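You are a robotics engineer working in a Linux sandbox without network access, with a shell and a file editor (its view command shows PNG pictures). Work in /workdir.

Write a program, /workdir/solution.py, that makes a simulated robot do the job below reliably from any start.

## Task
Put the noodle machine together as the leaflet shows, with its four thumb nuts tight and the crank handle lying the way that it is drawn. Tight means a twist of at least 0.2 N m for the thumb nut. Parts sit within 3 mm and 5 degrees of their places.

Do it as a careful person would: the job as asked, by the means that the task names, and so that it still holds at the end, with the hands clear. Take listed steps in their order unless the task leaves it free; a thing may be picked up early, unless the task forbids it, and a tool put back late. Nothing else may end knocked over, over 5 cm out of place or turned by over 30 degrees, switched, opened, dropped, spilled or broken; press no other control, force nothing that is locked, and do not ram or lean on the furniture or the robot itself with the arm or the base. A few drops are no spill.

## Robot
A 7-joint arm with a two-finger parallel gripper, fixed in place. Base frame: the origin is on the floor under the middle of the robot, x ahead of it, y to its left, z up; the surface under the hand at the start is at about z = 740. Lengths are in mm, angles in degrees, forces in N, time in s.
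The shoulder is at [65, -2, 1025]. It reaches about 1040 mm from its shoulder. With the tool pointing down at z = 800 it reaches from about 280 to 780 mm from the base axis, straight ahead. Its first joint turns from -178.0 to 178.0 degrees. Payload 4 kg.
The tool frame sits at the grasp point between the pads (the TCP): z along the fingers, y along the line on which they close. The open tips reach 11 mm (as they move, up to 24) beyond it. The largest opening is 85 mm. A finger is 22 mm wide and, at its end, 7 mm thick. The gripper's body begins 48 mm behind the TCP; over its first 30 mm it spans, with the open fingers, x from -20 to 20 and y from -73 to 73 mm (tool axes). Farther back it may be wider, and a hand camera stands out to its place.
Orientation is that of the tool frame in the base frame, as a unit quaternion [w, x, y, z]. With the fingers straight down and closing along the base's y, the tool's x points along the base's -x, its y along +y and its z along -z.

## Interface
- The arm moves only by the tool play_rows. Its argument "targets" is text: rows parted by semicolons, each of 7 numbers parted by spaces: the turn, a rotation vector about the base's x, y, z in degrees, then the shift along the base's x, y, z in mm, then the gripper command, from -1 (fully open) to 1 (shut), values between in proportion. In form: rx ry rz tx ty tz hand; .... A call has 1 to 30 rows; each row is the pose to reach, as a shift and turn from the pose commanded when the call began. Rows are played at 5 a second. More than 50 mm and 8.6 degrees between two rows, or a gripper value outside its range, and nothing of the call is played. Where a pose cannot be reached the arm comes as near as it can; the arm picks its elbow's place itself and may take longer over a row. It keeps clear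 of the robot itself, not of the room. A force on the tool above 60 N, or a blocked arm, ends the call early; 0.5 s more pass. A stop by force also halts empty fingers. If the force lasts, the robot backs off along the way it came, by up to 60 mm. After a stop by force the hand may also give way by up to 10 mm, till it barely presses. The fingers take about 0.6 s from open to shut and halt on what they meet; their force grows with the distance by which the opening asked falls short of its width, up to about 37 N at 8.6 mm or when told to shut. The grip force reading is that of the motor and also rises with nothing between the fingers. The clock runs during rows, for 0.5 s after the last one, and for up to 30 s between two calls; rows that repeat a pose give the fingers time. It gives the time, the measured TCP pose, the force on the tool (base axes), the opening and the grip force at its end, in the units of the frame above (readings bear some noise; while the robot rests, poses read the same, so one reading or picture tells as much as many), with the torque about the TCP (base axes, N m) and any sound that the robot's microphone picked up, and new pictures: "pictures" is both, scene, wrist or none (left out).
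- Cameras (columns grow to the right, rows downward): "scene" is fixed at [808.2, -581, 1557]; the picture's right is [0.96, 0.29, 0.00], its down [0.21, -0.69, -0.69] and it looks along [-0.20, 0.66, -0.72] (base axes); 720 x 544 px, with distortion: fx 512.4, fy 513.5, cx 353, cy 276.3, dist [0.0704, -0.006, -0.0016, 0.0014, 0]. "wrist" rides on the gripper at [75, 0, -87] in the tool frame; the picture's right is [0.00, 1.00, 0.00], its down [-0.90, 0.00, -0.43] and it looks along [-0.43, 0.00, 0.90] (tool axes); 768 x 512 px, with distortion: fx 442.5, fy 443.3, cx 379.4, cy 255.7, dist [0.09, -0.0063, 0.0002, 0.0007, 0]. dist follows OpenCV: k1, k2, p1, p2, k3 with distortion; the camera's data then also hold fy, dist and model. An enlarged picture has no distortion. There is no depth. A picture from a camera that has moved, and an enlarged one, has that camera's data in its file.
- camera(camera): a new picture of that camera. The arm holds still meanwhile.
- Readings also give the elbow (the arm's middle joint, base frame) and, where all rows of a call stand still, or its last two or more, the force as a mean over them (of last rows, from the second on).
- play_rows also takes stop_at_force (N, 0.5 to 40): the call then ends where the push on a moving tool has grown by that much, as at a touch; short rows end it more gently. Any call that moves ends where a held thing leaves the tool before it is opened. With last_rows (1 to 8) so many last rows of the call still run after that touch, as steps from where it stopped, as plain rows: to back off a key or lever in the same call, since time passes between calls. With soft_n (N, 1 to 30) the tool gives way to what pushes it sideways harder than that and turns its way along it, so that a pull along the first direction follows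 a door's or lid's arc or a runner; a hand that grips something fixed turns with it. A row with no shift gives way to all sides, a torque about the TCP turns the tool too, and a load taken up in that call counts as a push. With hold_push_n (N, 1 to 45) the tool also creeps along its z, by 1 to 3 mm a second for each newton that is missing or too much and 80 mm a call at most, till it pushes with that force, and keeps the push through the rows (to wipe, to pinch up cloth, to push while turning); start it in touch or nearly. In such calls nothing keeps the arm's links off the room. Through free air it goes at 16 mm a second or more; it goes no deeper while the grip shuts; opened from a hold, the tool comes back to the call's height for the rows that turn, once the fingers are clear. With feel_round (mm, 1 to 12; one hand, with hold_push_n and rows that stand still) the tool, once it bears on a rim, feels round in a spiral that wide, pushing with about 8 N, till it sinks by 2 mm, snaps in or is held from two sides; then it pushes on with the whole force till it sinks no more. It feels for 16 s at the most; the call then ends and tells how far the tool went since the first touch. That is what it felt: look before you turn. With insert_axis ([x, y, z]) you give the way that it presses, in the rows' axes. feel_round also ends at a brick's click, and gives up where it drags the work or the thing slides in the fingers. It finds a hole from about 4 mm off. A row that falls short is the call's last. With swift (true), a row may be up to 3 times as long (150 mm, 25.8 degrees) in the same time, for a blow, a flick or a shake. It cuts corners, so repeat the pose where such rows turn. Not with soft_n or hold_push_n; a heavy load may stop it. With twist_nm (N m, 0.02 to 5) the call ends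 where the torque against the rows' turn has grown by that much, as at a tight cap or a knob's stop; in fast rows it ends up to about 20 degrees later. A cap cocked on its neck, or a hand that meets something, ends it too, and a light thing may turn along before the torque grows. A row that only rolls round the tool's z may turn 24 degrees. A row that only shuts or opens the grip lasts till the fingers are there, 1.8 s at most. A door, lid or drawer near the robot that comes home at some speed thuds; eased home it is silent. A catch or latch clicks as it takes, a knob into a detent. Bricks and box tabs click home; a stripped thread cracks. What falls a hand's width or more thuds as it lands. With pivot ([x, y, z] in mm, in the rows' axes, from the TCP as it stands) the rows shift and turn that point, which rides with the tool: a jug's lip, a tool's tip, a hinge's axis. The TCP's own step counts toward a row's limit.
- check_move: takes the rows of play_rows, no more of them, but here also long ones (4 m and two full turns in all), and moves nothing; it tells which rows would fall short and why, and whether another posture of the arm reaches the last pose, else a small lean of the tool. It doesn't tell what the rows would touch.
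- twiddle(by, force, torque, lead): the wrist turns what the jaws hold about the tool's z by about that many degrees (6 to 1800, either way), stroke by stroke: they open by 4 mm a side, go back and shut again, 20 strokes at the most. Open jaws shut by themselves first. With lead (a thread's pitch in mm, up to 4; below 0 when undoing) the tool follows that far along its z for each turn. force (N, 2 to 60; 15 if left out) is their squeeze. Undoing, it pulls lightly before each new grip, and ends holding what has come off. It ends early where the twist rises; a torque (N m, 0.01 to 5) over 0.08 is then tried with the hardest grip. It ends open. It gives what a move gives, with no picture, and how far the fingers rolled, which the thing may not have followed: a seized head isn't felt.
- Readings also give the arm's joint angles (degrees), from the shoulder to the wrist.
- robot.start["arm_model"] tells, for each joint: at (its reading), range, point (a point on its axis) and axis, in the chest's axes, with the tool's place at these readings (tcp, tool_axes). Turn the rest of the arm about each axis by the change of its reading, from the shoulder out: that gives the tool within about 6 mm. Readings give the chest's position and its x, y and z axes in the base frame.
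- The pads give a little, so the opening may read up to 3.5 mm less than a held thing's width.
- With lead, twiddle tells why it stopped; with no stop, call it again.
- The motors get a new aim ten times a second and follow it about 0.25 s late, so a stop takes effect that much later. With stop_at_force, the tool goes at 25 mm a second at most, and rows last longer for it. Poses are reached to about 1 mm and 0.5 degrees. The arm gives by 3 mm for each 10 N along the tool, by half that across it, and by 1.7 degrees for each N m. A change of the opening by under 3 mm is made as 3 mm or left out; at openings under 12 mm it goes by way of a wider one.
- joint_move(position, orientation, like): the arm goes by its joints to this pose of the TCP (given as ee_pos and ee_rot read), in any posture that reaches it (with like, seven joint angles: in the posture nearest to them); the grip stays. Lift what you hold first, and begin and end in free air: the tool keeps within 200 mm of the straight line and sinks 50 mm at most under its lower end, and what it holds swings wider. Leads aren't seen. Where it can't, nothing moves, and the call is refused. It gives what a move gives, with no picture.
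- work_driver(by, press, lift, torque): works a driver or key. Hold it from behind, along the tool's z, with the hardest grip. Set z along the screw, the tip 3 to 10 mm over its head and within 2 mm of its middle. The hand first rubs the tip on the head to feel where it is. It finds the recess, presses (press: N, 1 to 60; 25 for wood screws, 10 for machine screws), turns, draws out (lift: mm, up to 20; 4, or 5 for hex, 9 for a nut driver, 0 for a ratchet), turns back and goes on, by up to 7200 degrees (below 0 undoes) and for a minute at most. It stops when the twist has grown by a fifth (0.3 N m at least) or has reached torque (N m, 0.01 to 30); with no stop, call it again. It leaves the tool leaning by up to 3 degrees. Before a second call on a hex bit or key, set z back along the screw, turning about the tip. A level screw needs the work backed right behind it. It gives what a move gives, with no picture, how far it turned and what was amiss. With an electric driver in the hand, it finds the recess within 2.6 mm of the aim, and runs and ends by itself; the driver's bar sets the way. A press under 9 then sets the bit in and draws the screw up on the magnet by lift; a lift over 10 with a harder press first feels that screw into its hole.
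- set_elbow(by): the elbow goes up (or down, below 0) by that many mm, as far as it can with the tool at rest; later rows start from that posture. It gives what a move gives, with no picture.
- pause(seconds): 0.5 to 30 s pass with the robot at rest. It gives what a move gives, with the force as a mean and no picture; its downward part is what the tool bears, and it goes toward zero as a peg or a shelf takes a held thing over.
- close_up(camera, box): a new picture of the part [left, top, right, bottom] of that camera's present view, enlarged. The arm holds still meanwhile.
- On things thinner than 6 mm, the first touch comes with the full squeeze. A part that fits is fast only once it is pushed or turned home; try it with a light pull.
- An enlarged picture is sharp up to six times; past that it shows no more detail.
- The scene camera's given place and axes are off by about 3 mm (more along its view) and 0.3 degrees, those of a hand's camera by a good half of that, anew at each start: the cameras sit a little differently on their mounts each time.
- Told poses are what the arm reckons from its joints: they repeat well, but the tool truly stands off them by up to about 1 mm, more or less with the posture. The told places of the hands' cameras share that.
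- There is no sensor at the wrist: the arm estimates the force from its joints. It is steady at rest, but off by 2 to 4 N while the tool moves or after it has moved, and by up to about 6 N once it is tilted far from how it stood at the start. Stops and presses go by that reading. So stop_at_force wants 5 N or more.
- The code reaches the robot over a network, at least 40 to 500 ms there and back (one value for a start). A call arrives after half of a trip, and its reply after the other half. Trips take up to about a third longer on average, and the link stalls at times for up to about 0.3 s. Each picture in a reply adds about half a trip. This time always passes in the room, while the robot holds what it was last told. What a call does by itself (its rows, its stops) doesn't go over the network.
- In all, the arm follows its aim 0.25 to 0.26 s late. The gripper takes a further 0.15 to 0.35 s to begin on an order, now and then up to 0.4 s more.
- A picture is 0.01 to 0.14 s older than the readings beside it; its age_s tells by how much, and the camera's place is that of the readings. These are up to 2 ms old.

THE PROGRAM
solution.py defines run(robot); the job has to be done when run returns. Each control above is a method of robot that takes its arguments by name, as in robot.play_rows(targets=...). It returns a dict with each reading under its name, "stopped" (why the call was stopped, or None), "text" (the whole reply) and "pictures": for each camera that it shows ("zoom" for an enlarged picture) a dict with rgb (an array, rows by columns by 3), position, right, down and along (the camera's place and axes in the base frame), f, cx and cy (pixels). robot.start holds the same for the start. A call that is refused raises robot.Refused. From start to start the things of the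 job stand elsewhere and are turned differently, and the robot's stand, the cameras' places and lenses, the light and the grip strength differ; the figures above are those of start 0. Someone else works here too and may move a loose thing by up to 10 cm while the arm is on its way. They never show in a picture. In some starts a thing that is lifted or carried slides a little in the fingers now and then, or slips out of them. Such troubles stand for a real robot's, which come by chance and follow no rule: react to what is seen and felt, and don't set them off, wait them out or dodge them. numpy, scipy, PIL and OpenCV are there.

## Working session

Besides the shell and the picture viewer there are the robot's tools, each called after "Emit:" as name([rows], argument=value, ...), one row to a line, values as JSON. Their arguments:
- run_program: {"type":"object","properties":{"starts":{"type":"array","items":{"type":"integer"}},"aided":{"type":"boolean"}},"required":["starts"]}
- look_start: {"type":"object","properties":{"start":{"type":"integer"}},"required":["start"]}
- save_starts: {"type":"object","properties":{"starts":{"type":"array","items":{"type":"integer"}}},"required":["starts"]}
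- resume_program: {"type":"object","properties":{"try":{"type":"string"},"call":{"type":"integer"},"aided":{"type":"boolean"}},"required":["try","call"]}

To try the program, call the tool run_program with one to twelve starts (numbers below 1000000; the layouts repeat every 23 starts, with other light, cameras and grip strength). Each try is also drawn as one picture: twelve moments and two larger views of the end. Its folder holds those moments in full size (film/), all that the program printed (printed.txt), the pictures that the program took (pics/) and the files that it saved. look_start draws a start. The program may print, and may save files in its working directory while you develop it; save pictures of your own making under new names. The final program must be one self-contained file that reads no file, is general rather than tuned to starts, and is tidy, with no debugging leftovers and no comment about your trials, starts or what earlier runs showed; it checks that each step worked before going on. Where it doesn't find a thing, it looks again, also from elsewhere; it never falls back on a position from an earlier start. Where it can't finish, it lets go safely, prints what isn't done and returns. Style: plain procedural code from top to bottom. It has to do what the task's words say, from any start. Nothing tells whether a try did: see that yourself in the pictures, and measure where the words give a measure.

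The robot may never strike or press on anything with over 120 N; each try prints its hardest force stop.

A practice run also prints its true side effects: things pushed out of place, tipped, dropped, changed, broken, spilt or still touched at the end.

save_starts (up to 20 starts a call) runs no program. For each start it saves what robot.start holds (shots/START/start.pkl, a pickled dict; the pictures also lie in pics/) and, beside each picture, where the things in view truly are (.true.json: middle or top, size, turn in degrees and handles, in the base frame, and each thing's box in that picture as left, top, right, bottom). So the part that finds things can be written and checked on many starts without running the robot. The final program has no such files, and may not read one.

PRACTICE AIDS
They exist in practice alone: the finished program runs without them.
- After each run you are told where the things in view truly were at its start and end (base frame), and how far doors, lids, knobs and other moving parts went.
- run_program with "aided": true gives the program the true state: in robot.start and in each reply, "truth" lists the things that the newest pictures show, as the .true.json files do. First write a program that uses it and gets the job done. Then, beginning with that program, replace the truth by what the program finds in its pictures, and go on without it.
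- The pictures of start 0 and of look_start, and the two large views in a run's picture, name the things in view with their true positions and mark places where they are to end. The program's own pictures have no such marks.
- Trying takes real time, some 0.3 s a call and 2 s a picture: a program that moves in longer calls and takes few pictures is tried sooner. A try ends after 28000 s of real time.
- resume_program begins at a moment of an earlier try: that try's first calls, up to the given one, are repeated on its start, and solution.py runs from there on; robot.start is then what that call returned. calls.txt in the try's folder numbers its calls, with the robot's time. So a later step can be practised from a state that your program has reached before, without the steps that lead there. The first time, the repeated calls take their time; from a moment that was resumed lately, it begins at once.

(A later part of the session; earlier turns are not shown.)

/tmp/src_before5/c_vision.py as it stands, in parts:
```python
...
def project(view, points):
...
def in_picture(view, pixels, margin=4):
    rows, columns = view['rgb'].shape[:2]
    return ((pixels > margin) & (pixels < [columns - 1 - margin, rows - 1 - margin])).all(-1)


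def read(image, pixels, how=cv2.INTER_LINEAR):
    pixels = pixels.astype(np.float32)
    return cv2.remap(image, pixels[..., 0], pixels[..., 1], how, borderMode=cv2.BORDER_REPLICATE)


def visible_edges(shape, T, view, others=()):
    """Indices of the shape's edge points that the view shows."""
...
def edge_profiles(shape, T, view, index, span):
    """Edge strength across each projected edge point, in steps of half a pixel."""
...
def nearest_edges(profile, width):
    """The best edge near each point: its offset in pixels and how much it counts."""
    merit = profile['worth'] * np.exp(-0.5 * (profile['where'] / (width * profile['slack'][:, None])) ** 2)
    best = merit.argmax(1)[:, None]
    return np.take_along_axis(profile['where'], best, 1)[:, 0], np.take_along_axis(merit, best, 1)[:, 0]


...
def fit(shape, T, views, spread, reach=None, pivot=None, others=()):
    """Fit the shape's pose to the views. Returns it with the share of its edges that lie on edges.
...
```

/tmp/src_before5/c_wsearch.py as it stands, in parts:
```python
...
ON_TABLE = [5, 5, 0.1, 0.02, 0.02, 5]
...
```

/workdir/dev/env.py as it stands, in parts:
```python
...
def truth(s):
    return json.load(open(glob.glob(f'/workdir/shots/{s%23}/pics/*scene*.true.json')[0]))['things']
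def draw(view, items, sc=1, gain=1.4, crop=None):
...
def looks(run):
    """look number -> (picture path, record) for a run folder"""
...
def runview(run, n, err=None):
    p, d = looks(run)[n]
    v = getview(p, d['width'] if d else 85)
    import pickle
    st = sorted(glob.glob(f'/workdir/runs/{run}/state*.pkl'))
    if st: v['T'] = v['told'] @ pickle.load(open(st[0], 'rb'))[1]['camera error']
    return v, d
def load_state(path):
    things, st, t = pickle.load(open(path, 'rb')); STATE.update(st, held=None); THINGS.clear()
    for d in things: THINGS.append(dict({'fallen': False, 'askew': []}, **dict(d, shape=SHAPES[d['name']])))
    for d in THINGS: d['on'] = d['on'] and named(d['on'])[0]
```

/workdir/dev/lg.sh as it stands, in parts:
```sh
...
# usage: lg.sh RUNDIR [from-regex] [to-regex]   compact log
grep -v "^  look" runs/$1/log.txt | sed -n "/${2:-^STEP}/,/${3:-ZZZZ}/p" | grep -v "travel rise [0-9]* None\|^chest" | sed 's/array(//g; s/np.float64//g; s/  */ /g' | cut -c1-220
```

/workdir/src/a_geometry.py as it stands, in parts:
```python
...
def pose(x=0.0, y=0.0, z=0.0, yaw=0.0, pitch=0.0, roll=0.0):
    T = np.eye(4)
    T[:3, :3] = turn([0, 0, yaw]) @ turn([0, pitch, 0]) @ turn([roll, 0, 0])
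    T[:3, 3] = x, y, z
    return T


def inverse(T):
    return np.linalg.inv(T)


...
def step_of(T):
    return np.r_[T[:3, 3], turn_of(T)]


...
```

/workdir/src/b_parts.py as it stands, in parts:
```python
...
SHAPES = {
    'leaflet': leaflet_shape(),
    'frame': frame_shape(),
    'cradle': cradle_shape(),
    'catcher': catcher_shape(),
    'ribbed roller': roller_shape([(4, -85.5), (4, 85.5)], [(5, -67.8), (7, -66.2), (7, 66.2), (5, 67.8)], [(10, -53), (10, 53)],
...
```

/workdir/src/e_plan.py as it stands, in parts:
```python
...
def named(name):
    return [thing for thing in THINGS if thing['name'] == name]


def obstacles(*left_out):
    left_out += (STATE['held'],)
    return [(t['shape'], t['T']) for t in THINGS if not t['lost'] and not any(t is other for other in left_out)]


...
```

```bash
cd /workdir && head -30 runs/018_start9/log.txt | cut -c1-250; echo ...; grep -n "TROUBLE" runs/018_start9/log.txt | head -5; awk 'NR>=30' runs/018_start9/log.txt | sed -n '/STEP catcher/,/STEP ribbed/p' | sed 's/array(//g; s/np.float64//g; s/  */ /g' | cut -c1-200
```

```text
  look 1 t=4.8
  look 2 t=8.0
  look 3 t=11.3
  look 4 t=17.0
  look 5 t=20.9
  look 6 t=24.4
  find frame [(564, 256, -45, 0.32), (544, 276, -44, 0.13), (526, 293, -44, 0.12), (574, 216, 136, 0.12), (550, 232, 45, 0.11)]
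leaflet [831. 212. 740.] -45 [0.81 0.22 0.21 0.17 0.13 0.29 0.81 0.46 0.19 0.21 0.14 0.15]
  look 7 t=39.1
  look 8 t=43.6
  look 9 t=48.2
calibration 7 [-0.34 -1.25 -0.3  -0.04  0.17  0.11  1.09  0.71 -0.02  0.01  0.04 -0.12] 1.41
  find cradle [(313, 392, -58, 0.41), (322, 398, 122, 0.34), (334, 405, 122, 0.25), (342, 410, -58, 0.22), (353, 417, 122, 0.22)]
  roller smooth roller [(np.float64(-0.0), 0.32), (np.float64(-0.1), 0.23)]
  roller smooth roller [(np.float64(0.0), 0.29), (np.float64(-0.1), 0.21)]
  roller ribbed roller [(np.float64(-0.1), 0.16), (np.float64(-0.1), 0.16)]
  roller ribbed roller [(np.float64(0.0), 0.14), (np.float64(0.0), 0.14)]
  find catcher [(804, -43, -14, 0.44), (778, 118, 44, 0.16), (653, 724, 134, 0.1), (506, 722, 46, 0.09), (538, 723, -46, 0.08)]
  find finger guard [(489, 555, 108, 0.56), (500, 522, 108, 0.29), (655, 702, 135, 0.28), (757, 124, 44, 0.27), (468, 623, 108, 0.25)]
  find feed chute [(764, 116, 44, 0.53), (788, 138, 44, 0.31), (741, 94, 44, 0.26)]
  find crank handle [(656, 48, -45, 0.39)]
  find clamp bar [(891, 60, 129, 0.59), (739, -145, 38, 0.57), (467, 763, 136, 0.22), (479, 775, 135, 0.22), (445, 739, 138, 0.21), (456, 751, 136, 0.2)]
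  find bearing block [(538, 42, 102, 0.41), (628, -105, 145, 0.41), (563, -16, 143, 0.38), (380, 195, 99, 0.38), (1041, -131, 84, 0.15), (893, -241, 42, 0.15)]
  find thumb nut [(572, 455, 1, 0.43), (391, 276, 0, 0.41), (901, -251, 0, 0.39), (406, 110, 0, 0.38), (449, 79, 0, 0.38), (1033, -233, 0, 0.23)]
STEP catcher (0, -79.5, 14) staging False cost 0.2 drop 0 opening 24 width 4.8 lean 8 [804. -43. 740.] [ 0. -0.  1.] -> [-0.  0.  1.] t=48
  look 10 t=77.1
  rival [ 0.3 -0.8  0.2] [-0.  0.  1.] 0.64
  sight catcher [ 0.5 -0.6  0.1  0.   0.   0.1] 0.64
  down False [ 0.5 -0.5  0.3  0.2  0.1 -0.2]
  closed 0.0 27.6 [ 0.1  0.6  0.8  0.6  0.1 -0.3] [0.4, -0.7, 0.4] t=90.0
...
31:TROUBLE Trouble('the fingers missed the catcher') t=92 
317:TROUBLE Trouble('the fingers met something at the thumb nut') t=1130 
351:TROUBLE Trouble('the thumb nut is not where it was') t=1390 
356:TROUBLE Trouble('there is no way to bring the thumb nut to its place') t=1407 
360:TROUBLE Trouble('there is no way to bring the thumb nut to its place') t=1436 
STEP catcher (0, -79.5, 14) staging False cost 0.7 drop 0 opening 24 width 4.8 lean 23 [865. -38. 740.] [-0. 0. 1.] -> [-0. 0. 1.] t=108
 look 14 t=113.9
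 rival [ 0.6 -0.6 -0.2] [-0. -0. 1.] 0.72
 sight catcher [ 0.7 -0.4 -0.2 -0. 0. -0.1] 0.72
 down False [ 0.1 -0.4 -0.1 0.3 0.2 0.1]
 closed 4.8 32.6 [-0.3 0.4 -0. 0. 0.6 -0.1] [-0.5, -1.3, 2.6] t=126.8
 look 15 t=126.8
 gripped [-0.1 0. -0.1 0. -0.6 0. ] 0.61
 marks 382 of 454
 low route: 34 steps, rise 0, heights [56, 56, 60, 71, 73, 93, 96, 98, 98, 140, 140, 189]
 look 16 t=139.9
 load [([ 0.2, 0.4, 0.3, 0. , -0. , 0. ]), 0.71), ([ 0.3, 0.3, 0.4, 0.1, 0.1, -0. ]), 0.71)]
 frame [-0.05 -0.72 -0.08 -0. 0. -0.09] 0.5
 look 17 t=150.1
 load [([ 0.3, 0.2, 0.2, 0.1, -0. , -0. ]), 0.62), ([ 0.5, 0.2, 0.2, 0.1, 0.1, -0.1]), 0.62)]
 frame [ 0.21 0.02 0.22 -0. -0. 0.11] 0.53
 placed False [-0.1 0.5 -0.5] [1.3, -1.4, 3.7]
 look 18 t=159.6
 frame [ 0.13 -0.15 -0.43 -0. 0. -0.02] 0.47
 check [-0.3 0.9 -0.4 0.3 0.2 0. ] 0.59 misfit 0.32
STEP ribbed roller (0, -83, 48) staging False cost 0.0 drop 0 opening 44 width 24.4 lean 0 [348. 414. 762.] [ 0. -0. 1.] -> [-0. 0. 1.] t=160
```

```bash
cd /workdir && sed -n '/STEP thumb nut (75, -24.5/,$p' runs/018_start9/log.txt | sed 's/array(//g; s/np.float64//g; s/  */ /g' | cut -c1-260 | head -90
```

```text
STEP thumb nut (75, -24.5, 121) staging False cost 0.1 drop 0 opening 45 width 25.3 lean 0 [406. 110. 740.] [0. 0. 1.] -> [0. 0. 1.] t=1116
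 look 80 t=1120.4
 rival [ 26.2 -11.1 -0. ] [-0. -0. 1.] 0.55
 sight thumb nut [ 26.1 -11.1 -0. -0. 0. -0.1] 0.55
 look 81 t=1122.2
 rival [-0.2 0. 0. ] [-0. -0. 1.] 0.56
 sight thumb nut [-0.2 0. -0. -0. 0. -0.4] 0.56
 down True [ 0. 0.1 -9. -0.4 0.2 0. ]
TROUBLE Trouble('the fingers met something at the thumb nut') t=1130 
 look 82 t=1136.6
 look 83 t=1140.7
 look 84 t=1147.7
 fallen thumb nut [(0.51, 432, 99, 747, 1.0, 'table'), (0.45, 406, 110, 747, 1.0, 'table'), (0.45, 433, 100, 748, 1.0, 'askew'), (0.45, 433, 100, 748, 1.0, 'askew'), (0.45, 433, 100, 748, 1.0, 'askew')]
STEP thumb nut (75, -24.5, 121) staging False cost 0.1 drop 0 opening 45 width 25.3 lean 0 [406. 110. 740.] [0. 0. 1.] -> [-0. 0. 1.] t=1148
 look 85 t=1158.7
 rival [ 26.3 -11.1 -0. ] [0. 0. 1.] 0.48
 rival [-14.1 -42.8 5.1] [-1. -0. -0.] 0.25
 rival [ 25.3 -11.5 0. ] [ 0. 0. -1.] 0.24
 sight thumb nut [-0. -0.3 -0. 0. 0. 0.1] 0.45
 down False [-0.1 0.2 0.1 0.2 0. 0. ]
 closed 25.6 34.8 [-0.1 -0.1 -0.2 0.2 -0.2 0. ] [1.5, -0.1, 2.8] t=1171.0
 look 86 t=1171.0
 gripped [ 0. -0.1 0.2 -0.2 0.2 -0.1] 0.47
 marks 102 of 132
 low route: 18 steps, rise 0, heights [40, 40, 40, 61, 136, 161]
 look 87 t=1177.7
 load [([ 0.1, 0.2, 0.4, 0. , -0.1, -0. ]), 0.47), ([ 0. , 0.2, 0.5, 0. , -0.4, -0. ]), 0.47)]
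 frame [-0.16 -0.06 -0.01 0. 0. 0.03] 0.45
 look 88 t=1183.7
 load [([ 0.2, 0.3, 0.8, 0. , -0. , -0. ]), 0.47), ([ 0.4, 0.3, 0.6, 0. , -0. , -0. ]), 0.48)]
 frame [-0.15 -0.1 -0.08 0. 0. 0.01] 0.45
 placed True [ 0.5 -0.2 7.2] [0.0, 0.3, 3.2]
 twiddle [ 0.5 -0.4 32.5] 840.0 38.4 None
 twiddle [ 1. -0.6 26.2] 720.0 38.0 None
 twiddle [-0. -0.5 27. ] 604.0 38.0 the twist at the wrist rose to the torque asked for
 look 89 t=1383.0
 frame [ 0.39 0.09 0.41 0. -0. 0.09] 0.46
 check [ 0.2 -0.1 0.6 -0. 0.1 -0. ] 0.52 misfit 0.21
STEP thumb nut (75, 24.5, 121) staging True cost 2.4 drop 0 opening 45 width 25.3 lean 40 [ 901. -251. 740.] [-0. 0. 1.] -> [0. 0. 1.] t=1383
 look 90 t=1390.0
 rival [-0.5 3.5 0. ] [-0. -0. 1.] 0.19
 sight thumb nut [ 1.6 2.6 0. 0. 0. -0. ] 0.18
TROUBLE Trouble('the thumb nut is not where it was') t=1390 
 look 91 t=1395.8
 look 92 t=1400.0
 look 93 t=1407.2
 fallen thumb nut [(0.33, 1166, -531, 753, -0.0, 'table'), (0.32, 1061, -219, 755, -0.5, 'askew'), (0.31, 1016, -319, 754, -0.7, 'askew'), (0.3, 1071, -430, 753, 0.0, 'table'), (0.28, 988, -435, 753, 0.0, 'table')]
TROUBLE Trouble('there is no way to bring the thumb nut to its place') t=1407 
 look 94 t=1424.6
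 look 95 t=1428.7
 look 96 t=1436.4
TROUBLE Trouble('there is no way to bring the thumb nut to its place') t=1436 
 look 97 t=1449.5
 look 98 t=1453.6
 look 99 t=1460.6
TROUBLE Trouble('there is no way to bring the thumb nut to its place') t=1461 
 look 100 t=1473.2
 look 101 t=1477.3
 look 102 t=1484.3
TROUBLE Trouble('there is no way to bring the thumb nut to its place') t=1484 
 look 103 t=1497.0
 look 104 t=1501.1
 look 105 t=1508.1
TROUBLE Trouble('there is no way to bring the thumb nut to its place') t=1508 
 look 106 t=1520.5
 look 107 t=1524.6
 look 108 t=1531.6
TROUBLE Trouble('there is no way to bring the thumb nut to its place') t=1532 
 look 109 t=1543.8
 look 110 t=1548.1
 look 111 t=1555.1
TROUBLE Trouble('there is no way to bring the thumb nut to its place') t=1555 
 look 112 t=1567.3
 look 113 t=1571.5
 look 114 t=1580.7
TROUBLE Trouble('there is no way to bring the thumb nut to its place') t=1581 
 look 115 t=1593.2
 look 116 t=1597.3
 look 117 t=1604.4
TROUBLE Trouble('there is no way to bring the thumb nut to its place') t=1604 
 look 118 t=1616.3
 look 119 t=1620.4
 look 120 t=1627.2
TROUBLE Trouble('there is no way to bring the thumb nut to its place') t=1627 
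 look 121 t=1639.6
 look 122 t=1643.7
 look 123 t=1650.6
TROUBLE Trouble('there is no way to bring the thumb nut to its place') t=1651 
```

```bash
cd /workdir && cat dev/env.py; ls runs/018_start9/pics | head -5; ls runs/018_start9/pics | wc -l; python3 - <<'EOF'
import json
for l in open('runs/018_start9/truth.jsonl'):
    d=json.loads(l)
    if d['look'] in (1,2,9,10,11,79,80,81,82,85,89):
        print(d['look'],[(t['name'][:9],[round(v) for v in t['middle']]) for t in d['truth'] if 'nut' in t['name'] or 'catch' in t['name']])
print(d['truth'][0])
EOF
```

```text
import glob, time, sys
exec(open('/workdir/dev/tools.py').read())
for f in sorted(glob.glob('/workdir/src/*.py')): exec(compile(open(f).read(), f, 'exec'))
def getview(path, width=85):
    v = make_view(loadpic(path)); v['name'] = path
    if 'scene' not in path and 'zoom' not in path: v['hand'] = [(hand_shape(width), v['T'] @ inverse(WRIST_CAMERA))]
    return v
def truth(s):
    return json.load(open(glob.glob(f'/workdir/shots/{s%23}/pics/*scene*.true.json')[0]))['things']
def draw(view, items, sc=1, gain=1.4, crop=None):
    im = np.clip(255*(view['rgb']/255)**(1/gain),0,255).astype(np.uint8)
    im = cv2.resize(im,None,fx=sc,fy=sc,interpolation=cv2.INTER_CUBIC); allp=[]
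    for shape,T in items:
        idx = visible_edges(shape,T,view,[it for it in items if it[1] is not T])
        if not len(idx): continue
        pr = edge_profiles(shape,T,view,idx,3); off,m = nearest_edges(pr,1.0); allp.append(pr['pixels'])
        for p,mm in zip(pr['pixels'],m):
            q=((p+0.5)*sc-0.5)*16
            cv2.circle(im,(int(q[0]),int(q[1])),12,(0,255,255) if mm>0.25 else (255,0,0),-1,cv2.LINE_AA,4)
    if crop and allp:
        a=np.vstack(allp); lo=np.maximum(0,(a.min(0)-crop)*sc).astype(int); hi=((a.max(0)+crop)*sc).astype(int)
        im=im[lo[1]:hi[1],lo[0]:hi[0]]
    return im
def looks(run):
    """look number -> (picture path, record) for a run folder"""
    import json
    paths = sorted(glob.glob(f'/workdir/runs/{run}/pics/*_wrist.png'))
    paths = [p for p in paths if not p.endswith('000_wrist.png')]
    recs = {}
    try:
        for l in open(f'/workdir/runs/{run}/truth.jsonl'):
            d = json.loads(l); recs[d['look']] = d
    except OSError: pass
    return {i + 1: (p, recs.get(i + 1)) for i, p in enumerate(paths)}
def runview(run, n, err=None):
    p, d = looks(run)[n]
    v = getview(p, d['width'] if d else 85)
    import pickle
    st = sorted(glob.glob(f'/workdir/runs/{run}/state*.pkl'))
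    if st: v['T'] = v['told'] @ pickle.load(open(st[0], 'rb'))[1]['camera error']
    return v, d
def load_state(path):
    things, st, t = pickle.load(open(path, 'rb')); STATE.update(st, held=None); THINGS.clear()
    for d in things: THINGS.append(dict({'fallen': False, 'askew': []}, **dict(d, shape=SHAPES[d['name']])))
    for d in THINGS: d['on'] = d['on'] and named(d['on'])[0]
000_scene.json
000_scene.png
000_wrist.json
000_wrist.png
002_wrist.json
250Traceback (most recent call last):
  File "<stdin>", line 5, in <module>
KeyError: 'middle'
```

```bash
cd /workdir && python3 - <<'EOF'
import json
for l in open('runs/018_start9/truth.jsonl'):
    d=json.loads(l)
    if d['look'] in (1,): print(d['truth'][:3])
    if d['look'] in (1,2,9,10,11,79,80,81,82,85,89):
        print(d['look'],[(t['name'][:9],t.get('middle') or t.get('top') or t) for t in d['truth'] if 'nut' in t['name'] or 'catch' in t['name']])
EOF
export OMP_NUM_THREADS=1; python3 - <<'EOF'
exec(open('/workdir/dev/env.py').read())
L=looks('018_start9')
ims=[cv2.imread(L[n][0]) for n in (80,81,82,85)]
cv2.imwrite('/tmp/a.png',np.vstack([np.hstack(ims[:2]),np.hstack(ims[2:])]))
EOF
```

```text
[{'name': 'noodle machine frame', 'centre': [570.0, 234.0, 806.0], 'size': [235.0, 238.0, 133.0], 'yaw': -45.0, 'tilt': 0, 'foot_top_z': [740.0, 873.0]}, {'name': 'bearing block', 'centre': [538.0, 40.0, 759.0], 'size': [22.0, 34.0, 39.0], 'yaw': -78.0, 'tilt': 0, 'foot_top_z': [740.0, 779.0]}, {'name': 'bearing block', 'centre': [563.0, -17.0, 759.0], 'size': [22.0, 34.0, 39.0], 'yaw': -37.0, 'tilt': 0, 'foot_top_z': [740.0, 779.0]}]
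1 [('noodle ca', {'name': 'noodle catcher', 'centre': [804.0, -45.0, 758.0], 'size': [134.0, 86.0, 36.0], 'yaw': -14.0, 'tilt': 0, 'foot_top_z': [740.0, 776.0]}), ('thumb nut', {'name': 'thumb nut', 'centre': [573.0, 454.0, 747.0], 'size': [26.0, 26.0, 15.0], 'yaw': -94.0, 'tilt': 0, 'foot_top_z': [740.0, 755.0]})]
2 [('noodle ca', {'name': 'noodle catcher', 'centre': [804.0, -45.0, 758.0], 'size': [134.0, 86.0, 36.0], 'yaw': -14.0, 'tilt': 0, 'foot_top_z': [740.0, 776.0]}), ('thumb nut', {'name': 'thumb nut', 'centre': [573.0, 454.0, 747.0], 'size': [26.0, 26.0, 15.0], 'yaw': -94.0, 'tilt': 0, 'foot_top_z': [740.0, 755.0]})]
9 [('noodle ca', {'name': 'noodle catcher', 'centre': [804.0, -45.0, 758.0], 'size': [134.0, 86.0, 36.0], 'yaw': -14.0, 'tilt': 0, 'foot_top_z': [740.0, 776.0]}), ('thumb nut', {'name': 'thumb nut', 'centre': [573.0, 454.0, 747.0], 'size': [26.0, 26.0, 15.0], 'yaw': -94.0, 'tilt': 0, 'foot_top_z': [740.0, 755.0]})]
10 [('noodle ca', {'name': 'noodle catcher', 'centre': [804.0, -45.0, 758.0], 'size': [134.0, 86.0, 36.0], 'yaw': -14.0, 'tilt': 0, 'foot_top_z': [740.0, 776.0]}), ('thumb nut', {'name': 'thumb nut', 'centre': [573.0, 454.0, 747.0], 'size': [26.0, 26.0, 15.0], 'yaw': -94.0, 'tilt': 0, 'foot_top_z': [740.0, 755.0]})]
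11 [('noodle ca', {'name': 'noodle catcher', 'centre': [865.0, -40.0, 758.0], 'size': [134.0, 86.0, 36.0], 'yaw': -14.0, 'tilt': 0, 'foot_top_z': [740.0, 776.0]}), ('thumb nut', {'name': 'thumb nut', 'centre': [573.0, 454.0, 747.0], 'size': [26.0, 26.0, 15.0], 'yaw': -94.0, 'tilt': 0, 'foot_top_z': [740.0, 755.0]})]
79 [('noodle ca', {'name': 'noodle catcher', 'centre': [510.0, 199.0, 772.0], 'size': [134.0, 86.0, 36.0], 'yaw': -45.0, 'tilt': 0, 'foot_top_z': [754.0, 790.0]}), ('thumb nut', {'name': 'thumb nut', 'centre': [530.0, 325.0, 868.0], 'size': [26.0, 26.0, 15.0], 'yaw': -152.0, 'tilt': 0, 'foot_top_z': [861.0, 876.0]})]
80 [('noodle ca', {'name': 'noodle catcher', 'centre': [510.0, 199.0, 772.0], 'size': [134.0, 86.0, 36.0], 'yaw': -45.0, 'tilt': 0, 'foot_top_z': [754.0, 790.0]}), ('thumb nut', {'name': 'thumb nut', 'centre': [530.0, 325.0, 868.0], 'size': [26.0, 26.0, 15.0], 'yaw': -152.0, 'tilt': 0, 'foot_top_z': [861.0, 876.0]})]
81 [('noodle ca', {'name': 'noodle catcher', 'centre': [510.0, 199.0, 772.0], 'size': [134.0, 86.0, 36.0], 'yaw': -45.0, 'tilt': 0, 'foot_top_z': [754.0, 790.0]}), ('thumb nut', {'name': 'thumb nut', 'centre': [530.0, 325.0, 868.0], 'size': [26.0, 26.0, 15.0], 'yaw': -152.0, 'tilt': 0, 'foot_top_z': [861.0, 876.0]})]
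82 [('noodle ca', {'name': 'noodle catcher', 'centre': [510.0, 199.0, 772.0], 'size': [134.0, 86.0, 36.0], 'yaw': -45.0, 'tilt': 0, 'foot_top_z': [754.0, 790.0]}), ('thumb nut', {'name': 'thumb nut', 'centre': [530.0, 325.0, 868.0], 'size': [26.0, 26.0, 15.0], 'yaw': -152.0, 'tilt': 0, 'foot_top_z': [861.0, 876.0]})]
85 [('noodle ca', {'name': 'noodle catcher', 'centre': [510.0, 199.0, 772.0], 'size': [134.0, 86.0, 36.0], 'yaw': -45.0, 'tilt': 0, 'foot_top_z': [754.0, 790.0]}), ('thumb nut', {'name': 'thumb nut', 'centre': [530.0, 325.0, 868.0], 'size': [26.0, 26.0, 15.0], 'yaw': -152.0, 'tilt': 0, 'foot_top_z': [861.0, 876.0]})]
89 [('noodle ca', {'name': 'noodle catcher', 'centre': [510.0, 199.0, 772.0], 'size': [134.0, 86.0, 36.0], 'yaw': -45.0, 'tilt': 0, 'foot_top_z': [754.0, 790.0]}), ('thumb nut', {'name': 'thumb nut', 'centre': [530.0, 325.0, 868.0], 'size': [26.0, 26.0, 15.0], 'yaw': -152.0, 'tilt': 0, 'foot_top_z': [861.0, 876.0]})]
```

View /tmp/a.png

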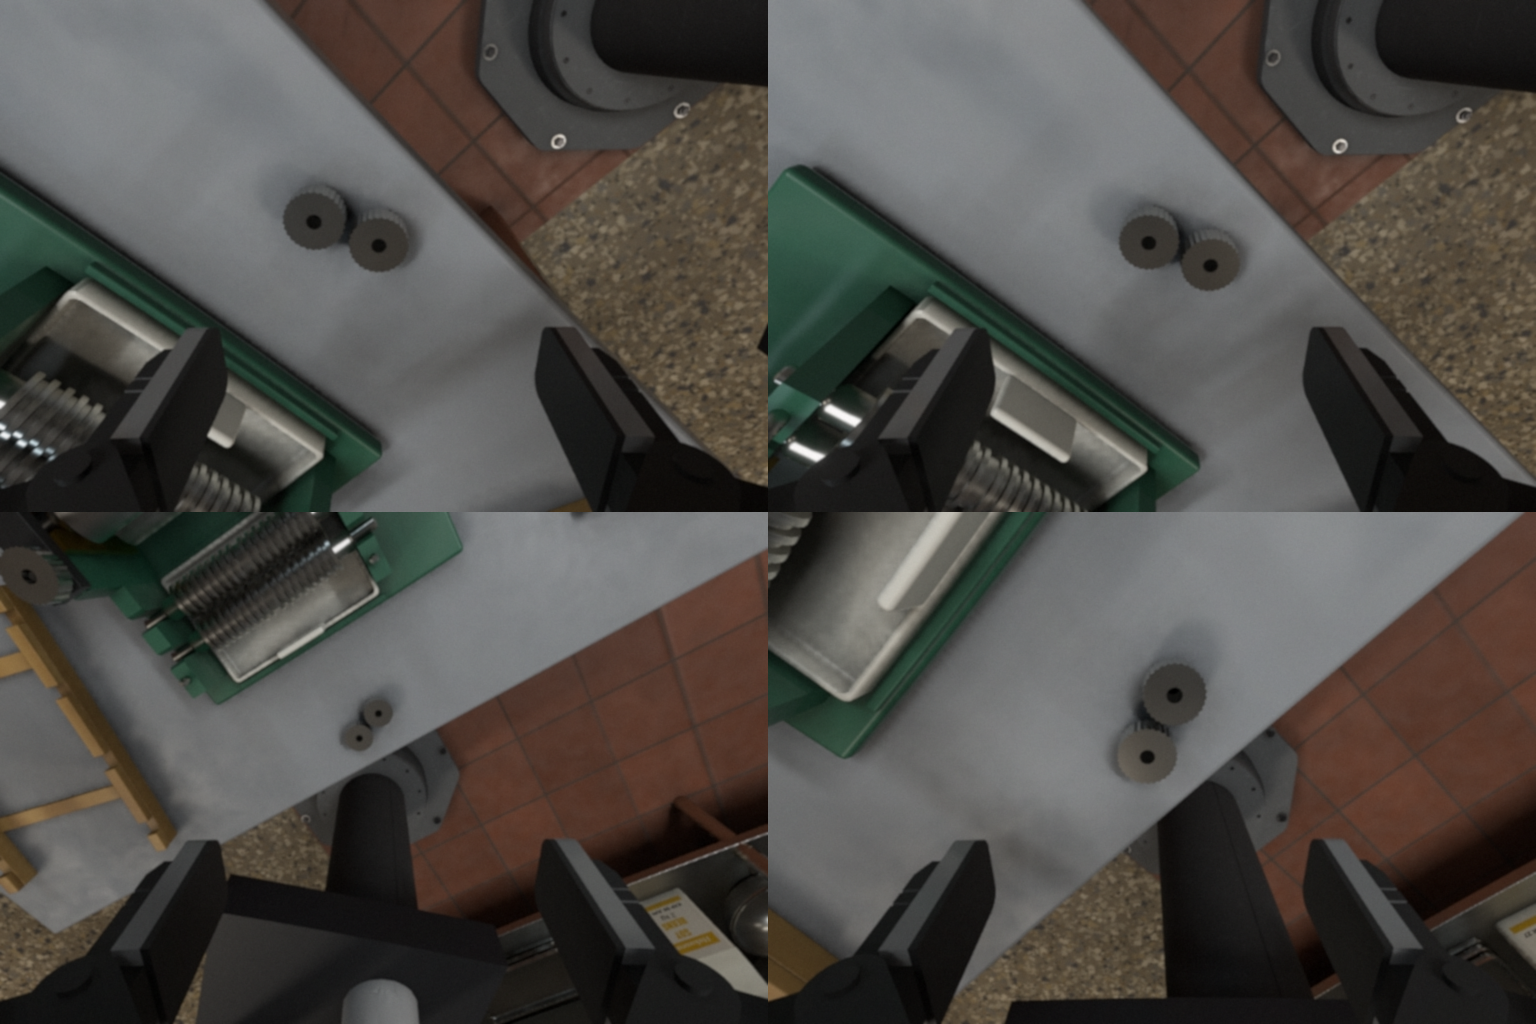

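```bash
cd /workdir && export OMP_NUM_THREADS=1; python3 - <<'EOF'
exec(open('/workdir/dev/env.py').read())
run='018_start9'
L=looks(run)
for n in range(1,81):
    v,d=runview(run,n)
    px=project(v,np.array([[449,79,755.],[432,99,755.]]))
    if in_picture(v,px,30).all():
        s=[round(float(fit(SHAPES['thumb nut'],pose(x,y,740),[v],ON_TABLE,[3,3,0,0,0,0])[1]),2) for x,y in ((449,79),(432,99))]
        print(n,s,end='; ')
print()
for s in (7,8,10):
    d=list(looks('018_start%d'%s).values())[-1][1]
    print([t for t in d['truth'] if 'crank' in t['name'] or 'frame' in t['name']])
EOF
sed -n '/STEP clamp bar (75/,/STEP thumb/p' runs/018_start10/log.txt | sed 's/array(//g; s/np.float64//g; s/  */ /g' | cut -c1-200 | head -20;  sed -n '/STEP feed chute/,$p' runs/018_start10/log.txt | sed 's/array(//g; s/np.float64//g; s/  */ /g' | cut -c1-200 | grep -v "^ look"; cat runs/018_start7/printed.txt | tail -30 | cut -c1-400
```

```text
1 [0.42, 0.07]; 2 [0.29, 0.04]; 3 [0.16, 0.28]; 7 [0.33, 0.07]; 8 [0.44, 0.06]; 16 [0.38, 0.02]; 17 [0.47, 0.03]; 18 [0.42, 0.03]; 21 [0.51, 0.04]; 22 [0.54, 0.04]; 23 [0.5, 0.04]; 26 [0.51, 0.06]; 27 [0.53, 0.07]; 28 [0.52, 0.07]; 29 [0.44, 0.05]; 31 [0.0, 0.0]; 32 [0.0, 0.0]; 36 [0.37, 0.0]; 37 [0.43, 0.0]; 38 [0.49, 0.25]; 46 [0.0, 0.0]; 47 [0.0, 0.0]; 48 [0.0, 0.0]; 49 [0.03, 0.45]; 51 [0.06, 0.0]; 52 [0.0, 0.0]; 53 [0.1, 0.0]; 71 [0.0, 0.0]; 72 [0.0, 0.0]; 76 [0.0, 0.0]; 80 [0.03, 0.55]; 
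[{'name': 'noodle machine frame', 'centre': [535.0, 270.0, 806.0], 'size': [235.0, 238.0, 133.0], 'yaw': -45.0, 'tilt': 0, 'foot_top_z': [740.0, 873.0]}, {'name': 'crank handle', 'centre': [614.0, 160.0, 795.0], 'size': [94.0, 83.0, 18.0], 'yaw': -45.0, 'tilt': 4, 'foot_top_z': [783.0, 808.0]}]
[{'name': 'noodle machine frame', 'centre': [575.0, 316.0, 806.0], 'size': [235.0, 238.0, 133.0], 'yaw': -45.0, 'tilt': 0, 'foot_top_z': [740.0, 873.0]}, {'name': 'crank handle', 'centre': [655.0, 207.0, 795.0], 'size': [94.0, 83.0, 18.0], 'yaw': -45.0, 'tilt': 4, 'foot_top_z': [783.0, 808.0]}]
[{'name': 'noodle machine frame', 'centre': [535.0, 411.0, 806.0], 'size': [235.0, 238.0, 133.0], 'yaw': -45.0, 'tilt': 0, 'foot_top_z': [740.0, 873.0]}, {'name': 'crank handle', 'centre': [614.0, 302.0, 795.0], 'size': [94.0, 83.0, 18.0], 'yaw': -45.0, 'tilt': 4, 'foot_top_z': [783.0, 808.0]}]
STEP clamp bar (75, 0, 111) staging False cost 0.4 drop 0 opening 85 width 71.8 lean 8 [681. 30. 740.] [ 0. -0. 1.] -> [0. 0. 1.] t=489
 look 60 t=496.0
 rival [ 0.5 -0.2 -0.1] [0. 0. 1.] 0.6
 sight clamp bar [-0.5 0. -0.1 0. -0. 0. ] 0.6
 down False [ 0.1 0.4 -0.3 -0.1 0. 0.1]
 closed 58.9 0.3 [ 1.3 -1.6 -2.1 0.1 -0.1 -0.2] [-0.1, 2.2, 1.8] t=509.6
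TROUBLE Trouble('the fingers missed the clamp bar') t=511 
 look 61 t=515.3
 look 62 t=518.6
 look 63 t=524.5
 fallen clamp bar [(0.63, 652, 111, 745, 1.0, 'table'), (0.37, 499, -205, 750, 0.0, 'table'), (0.33, 566, 265, 750, 0.0, 'table'), (0.33, 566, 265, 750, -0.0, 'table'), (0.32, 609, 309, 750, -0.0, 'ta
STEP clamp bar (75, 0, 111) staging False cost 0.4 drop 0 opening 85 width 71.8 lean 8 [652. 111. 740.] [0. 0. 1.] -> [0. 0. 1.] t=524
 look 64 t=529.9
 rival [-0.2 -0.5 -0. ] [ 0. -0. 1.] 0.61
 rival [-0.8 2. 5. ] [-1. -0. 0.] 0.26
 sight clamp bar [ 0. 0.5 -0. -0. -0. -0. ] 0.61
 down False [-0.4 -0.4 0.2 -0. 0.2 -0.1]
 closed 72.0 21.1 [-0.1 -0.1 -0.1 0.2 0.5 0.4] [0.8, 0.3, -2.1] t=539.3
 look 65 t=539.3
 gripped [ 0.3 0.1 0.2 -0.2 -0.5 -0.5] 0.7
STEP feed chute (0, 72, 70) staging False cost 2.4 drop 0 opening 24 width 4.0 lean 16 [787. 254. 740.] [-0. 0. 1.] -> [-0. -0. 1.] t=1610
 rival [0.6 0.1 0.1] [-0. -0. 1.] 0.66
 sight feed chute [-0.3 -0.5 0.1 -0. 0. -0.1] 0.66
 down False [-0.1 0.2 -0. -0.2 0. 0.1]
 closed 3.8 18.1 [ 0. -0.9 0.6 -0.2 0. 0. ] [0.8, 1.4, -1.9] t=1625.1
 gripped [-0.7 0.7 -0.8 0.2 -0. -0.1] 0.5
 marks 216 of 248
 low route: 19 steps, rise 0, heights [43, 43, 72, 122, 122, 128, 178]
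 load [([-0.1, -0.2, 0.2, -0. , -0.1, 0. ]), 0.74), ([-0.1, -0.2, 0.3, -0. , -0. , 0. ]), 0.74)]
 frame [-0.24 -0.03 0.31 -0. 0. -0.03] 0.42
 load [([-0.2, -0.3, 0.3, -0. , 0.1, -0.1]), 0.75), ([-0.2, -0.3, 0.7, -0. , 0.5, -0.1]), 0.75)]
 frame [ 1.65 -0.59 0.36 -0. 0. 0.1 ] 0.43
 load [([-0.2, -0.4, 0.4, -0.1, 0.3, -0.1]), 0.75), ([-0.2, -0.4, 0.7, -0.1, 0.5, -0.1]), 0.75)]
 frame [ 1.12 -0.36 -0.09 0. -0. -0.03] 0.46
 placed True [-0.1 1. 11.8] [0.4, 1.0, -2.1]
 load [([-0.1, -0.7, 0.9, 0. , -0.1, -0.2]), 0.72), ([-0.1, -0.7, 1.1, -0. , -0.1, -0.2]), 0.72)]
 frame [ 0.09 0.32 0.04 0. 0. -0.02] 0.46
 placed True [-0.3 0.1 12.4] [1.1, 0.4, -2.5]
 felt [-2. 0.3 0.5] stopped in row 5: it sank and bears again, or is held from two sides; the commanded pose is now the measured one
 frame [-2.8 0.52 -0.21 -0. 0. -0.03] 0.45
 check [-0.8 -0.1 0.1 0.2 0.5 -0.2] 0.66 misfit 0.23
STEP crank handle (128, 0, 49) staging False cost 0.4 drop 0 opening 27 width 7.9 lean 16 [644. 295. 740.] [-0. 0. 1.] -> [0. 0. 1.] t=1657
 rival [ 0.2 0.2 -0. ] [-0. 0. 1.] 0.46
 sight crank handle [ 0. 0.4 -0.1 0. 0. -0.1] 0.46
 down False [-0.4 0. 0.2 0.1 -0.1 -0.1]
 closed 8.0 20.8 [ 0.1 1. 0.1 0.1 -0.2 -0.1] [0.6, 0.9, -2.1] t=1670.4
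 gripped [-0.2 0.3 -0.1 -0.1 0.2 -0. ] 0.55
 marks 205 of 230
 low route: 3 steps, rise 0, heights [86]
 load [([ 0.2, 0.2, 0.2, -0. , -0.2, -0. ]), 0.68), ([ 0.3, 0.2, 0.2, -0. , -0.4, -0. ]), 0.68)]
 frame [ 0.01 -0.13 -0.19 0. 0. 0.18] 0.38
 load [([ 0.3, 0.5, 0.2, -0. , -0.2, -0. ]), 0.69), ([ 0.3, 0.5, 0.1, -0. , -0.2, -0. ]), 0.69)]
 frame [ 0.05 -0.19 -0.18 0. 0. 0.09] 0.36
 placed False [ 1. 0.1 -0.1] [3.4, -1.5, -3.7]
 frame [ 0.59 0.63 0.78 0. -0. -0.2 ] 0.47
 check [ 0.3 -0.2 -2.2 0.3 -0. -0.2] 0.61 misfit 0.76
The noodle machine is put together.
```

```bash
cd /workdir && export OMP_NUM_THREADS=1; sed -n '/STEP feed chute/,$p' runs/018_start10/log.txt | grep "  look" | head -8; python3 - <<'EOF'
exec(open('/workdir/dev/env.py').read())
run='018_start10'
load_state('runs/018_start10/state16.pkl')
L=looks(run)
ns=[n for n,(p,d) in L.items() if d and d['held'] and d['held'][0]=='feed chute']
print(ns)
ims=[]
for n in ns[:4]:
    v,d=runview(run,n)
    F=np.array(d['known'][0][2])
    v['hand'].append((SHAPES['feed chute'],np.array(d['held'][1])))
    fr=named('frame')[0]
    others=[o for o in obstacles(fr) if o[0] is not SHAPES['feed chute']]
    out=[]
    for dx in np.arange(-4,4.1,1):
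        T=fr['T']@pose(dx)
        U,s=fit(fr['shape'],T,[v],[0.01,1,0.25,0.001,0.001,0.08],others=others)
        out.append(round(s,3))
    print(n,np.round(step_of(inverse(fr['T'])@F),1),out)
    ims.append(draw(v,[(fr['shape'],F)]+others)[...,::-1])
cv2.imwrite('/tmp/a.png',np.vstack([np.hstack(ims[:2]),np.hstack(ims[2:4])]))
EOF
```

```text
  look 94 t=1614.7
  look 95 t=1625.1
  look 96 t=1631.5
  look 97 t=1637.6
  look 98 t=1640.1
  look 99 t=1645.2
  look 100 t=1656.8
  look 101 t=1660.4
[96, 97, 98, 99]
96 [-0. -0. -0. -0.  0.  0.] [np.float64(0.332), np.float64(0.33), np.float64(0.353), np.float64(0.382), np.float64(0.426), np.float64(0.362), np.float64(0.33), np.float64(0.3), np.float64(0.254)]
97 [-0.2 -0.   0.3 -0.   0.  -0. ] [np.float64(0.349), np.float64(0.323), np.float64(0.302), np.float64(0.285), np.float64(0.354), np.float64(0.399), np.float64(0.418), np.float64(0.42), np.float64(0.389)]
98 [ 1.4 -0.6  0.7 -0.   0.   0.1] [np.float64(0.347), np.float64(0.328), np.float64(0.287), np.float64(0.303), np.float64(0.386), np.float64(0.398), np.float64(0.43), np.float64(0.446), np.float64(0.134)]
99 [ 2.5 -1.   0.6 -0.   0.   0. ] [np.float64(0.337), np.float64(0.322), np.float64(0.28), np.float64(0.266), np.float64(0.355), np.float64(0.415), np.float64(0.442), np.float64(0.453), np.float64(0.437)]
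```

View /tmp/a.png

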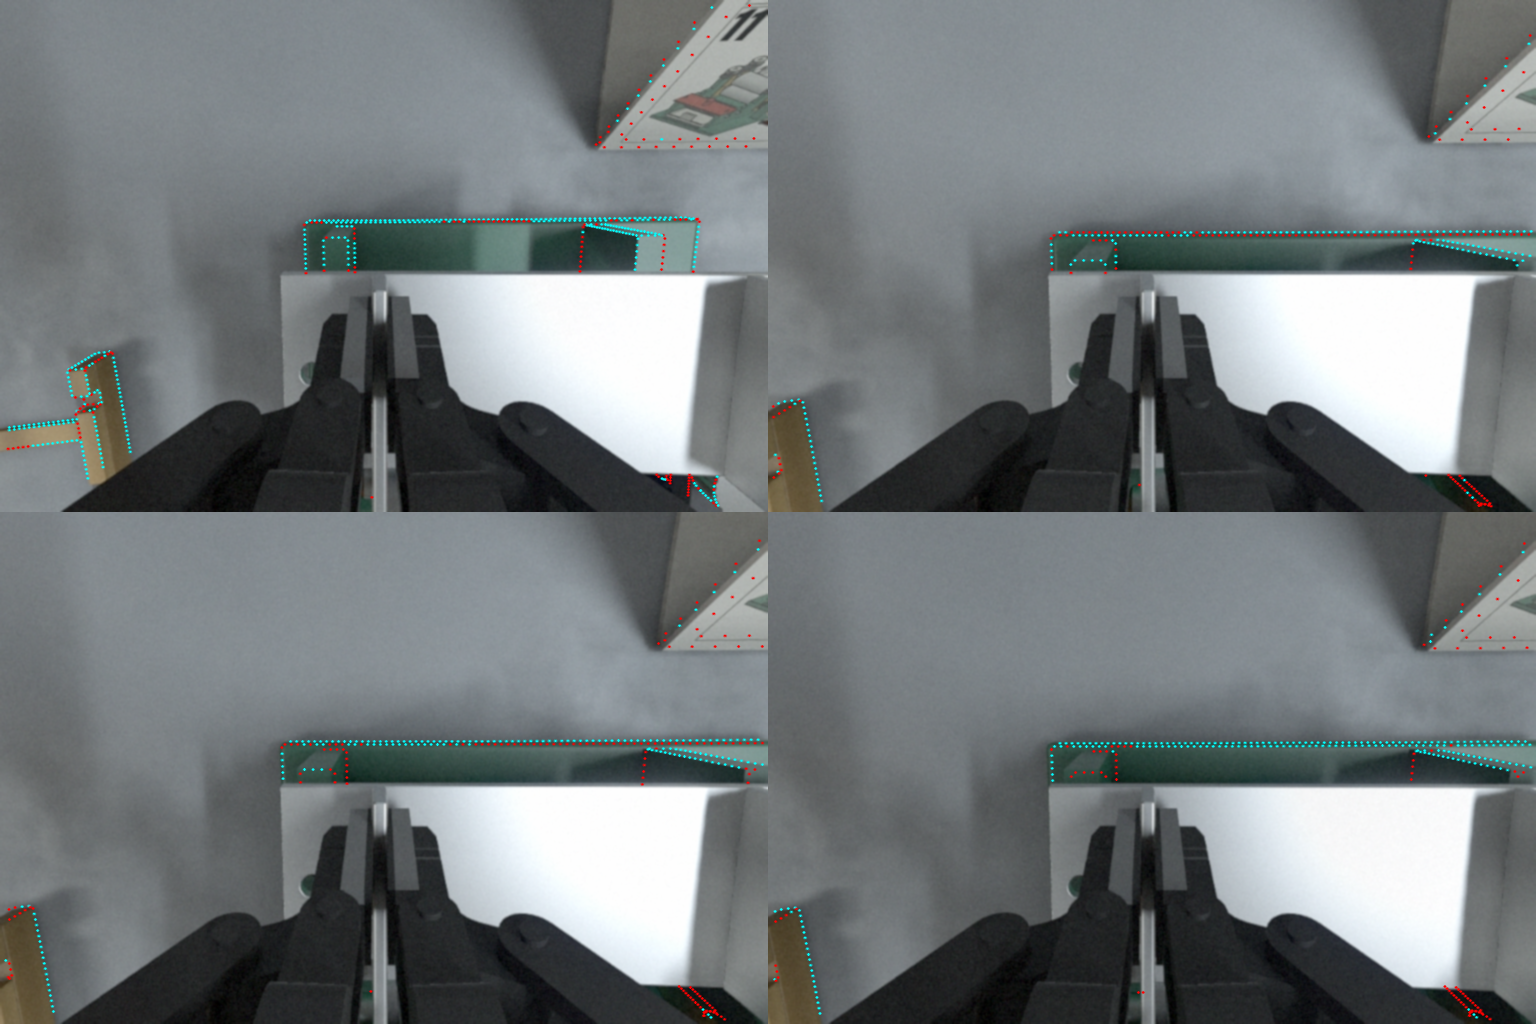

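```bash
cd /workdir && export OMP_NUM_THREADS=1 OPENBLAS_NUM_THREADS=1; cat > dev/t_frame.py <<'EOF'
exec(open('/workdir/dev/env.py').read())
import pickle
for run in sys.argv[1:]:
    log=open(f'/workdir/runs/{run}/log.txt').read().split('\n')
    load_state(f'/workdir/runs/{run}/state00.pkl'); A=named('frame')[0]['T'].copy()
    n=None; rows=[]
    for l in log:
        if l.startswith('  look'): n=int(l.split()[1])
        if l.startswith('STEP'): step=l[5:l.index('(')]
        if l.startswith('  frame'):
            v,d=runview(run,n)
            others=[(SHAPES[k[0]],np.array(k[2])) for k in d['known'][1:] if not k[1] and k[2] is not None]
            if d['held']:
                v['hand'].append((SHAPES[d['held'][0]],np.array(d['held'][1])))
            sh=SHAPES['frame']
            T,s=fit(sh,A,[v],[1,1,0.25,0.001,0.001,0.08],[4,4,0,0,0,1.5],others=others)
            idx=visible_edges(sh,T,v,others); pr=edge_profiles(sh,T,v,idx,4); off,m=nearest_edges(pr,0.8)
            tan=sh['tangent'][idx]
            rows.append((step,bool(d['held']),len(idx),(m*(abs(tan[:,0])<0.5)).sum(),(m*(abs(tan[:,1])<0.5)).sum(),*step_of(inverse(A)@T)[[0,1,2,5]],s))
    pickle.dump(rows,open(f'/tmp/fr_{run}.pkl','wb'))
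EOF
(python3 dev/t_frame.py 018_start7 018_start8 &) ; python3 dev/t_frame.py 018_start9 018_start10; sleep 10; python3 - <<'EOF'
import pickle,numpy as np,glob
R=sum([pickle.load(open(f,'rb')) for f in sorted(glob.glob('/tmp/fr_018*'))],[])
for k in dict.fromkeys((r[0],r[1]) for r in R):
    a=np.array([r[2:] for r in R if (r[0],r[1])==k])
    print('%-15s held=%d n=%2d'%(*k,len(a)),'edges min',a[:,0].min(),'ev x,y min',a[:,1:3].min(0).round(),'mean',a[:,3:7].mean(0).round(2),'max',abs(a[:,3:7]).max(0).round(2),'score min %.2f'%a[:,7].min())
EOF
```

```text
catcher         held=1 n= 8 edges min 268.0 ev x,y min [ 52. 110.] mean [ 0.13 -0.32  0.04 -0.05] max [0.64 0.84 0.33 0.24] score min 0.41
catcher         held=0 n= 4 edges min 596.0 ev x,y min [145. 240.] mean [-0.   -0.58  0.05 -0.04] max [0.29 0.84 0.31 0.1 ] score min 0.42
ribbed roller   held=1 n=16 edges min 333.0 ev x,y min [62. 80.] mean [ 0.1  -0.37 -0.04 -0.03] max [0.48 0.83 0.43 0.08] score min 0.36
ribbed roller   held=0 n= 8 edges min 573.0 ev x,y min [139. 162.] mean [ 0.11 -0.44 -0.08 -0.03] max [0.43 0.81 0.38 0.07] score min 0.39
bearing block   held=1 n=32 edges min 600.0 ev x,y min [172. 100.] mean [ 0.15 -0.31 -0.16 -0.01] max [0.52 0.64 0.54 0.06] score min 0.37
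bearing block   held=0 n=16 edges min 859.0 ev x,y min [238. 152.] mean [ 0.2  -0.29 -0.19 -0.01] max [0.44 0.73 0.74 0.04] score min 0.39
smooth roller   held=1 n=16 edges min 285.0 ev x,y min [47. 80.] mean [ 0.17 -0.2  -0.26 -0.01] max [1.07 0.51 0.68 0.05] score min 0.42
smooth roller   held=0 n= 8 edges min 693.0 ev x,y min [133. 206.] mean [ 0.15 -0.19 -0.21 -0.01] max [0.58 0.39 0.42 0.04] score min 0.42
clamp bar       held=1 n=16 edges min 504.0 ev x,y min [152. 135.] mean [ 0.21 -0.22 -0.15 -0.  ] max [0.58 0.75 0.43 0.05] score min 0.38
clamp bar       held=0 n= 8 edges min 700.0 ev x,y min [150. 176.] mean [ 0.25 -0.14 -0.13 -0.01] max [0.63 0.36 0.68 0.05] score min 0.44
thumb nut       held=1 n=31 edges min 407.0 ev x,y min [115.  63.] mean [-0.   -0.08 -0.14 -0.03] max [0.37 0.53 0.51 0.11] score min 0.40
thumb nut       held=0 n=15 edges min 492.0 ev x,y min [119. 130.] mean [ 0.03 -0.19 -0.19 -0.  ] max [0.34 0.43 0.44 0.07] score min 0.43
finger guard    held=1 n= 6 edges min 156.0 ev x,y min [38. 49.] mean [-0.1  -0.22 -0.16 -0.04] max [0.25 0.53 0.53 0.09] score min 0.34
finger guard    held=0 n= 3 edges min 416.0 ev x,y min [ 98. 105.] mean [-0.15 -0.2  -0.26 -0.03] max [0.25 0.37 0.48 0.04] score min 0.44
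feed chute      held=1 n= 8 edges min 213.0 ev x,y min [16. 75.] mean [ 0.15 -0.2  -0.01 -0.02] max [2.12 0.83 0.22 0.08] score min 0.35
feed chute      held=0 n= 3 edges min 368.0 ev x,y min [ 80. 129.] mean [-0.41 -0.03 -0.17 -0.07] max [0.65 0.26 0.34 0.09] score min 0.45
crank handle    held=1 n= 6 edges min 296.0 ev x,y min [99. 41.] mean [-0.21 -0.53 -0.42  0.14] max [0.43 0.84 0.63 0.19] score min 0.36
crank handle    held=0 n= 3 edges min 321.0 ev x,y min [134.  43.] mean [ 0.38  0.04  0.19 -0.05] max [0.58 0.19 0.32 0.06] score min 0.48
```

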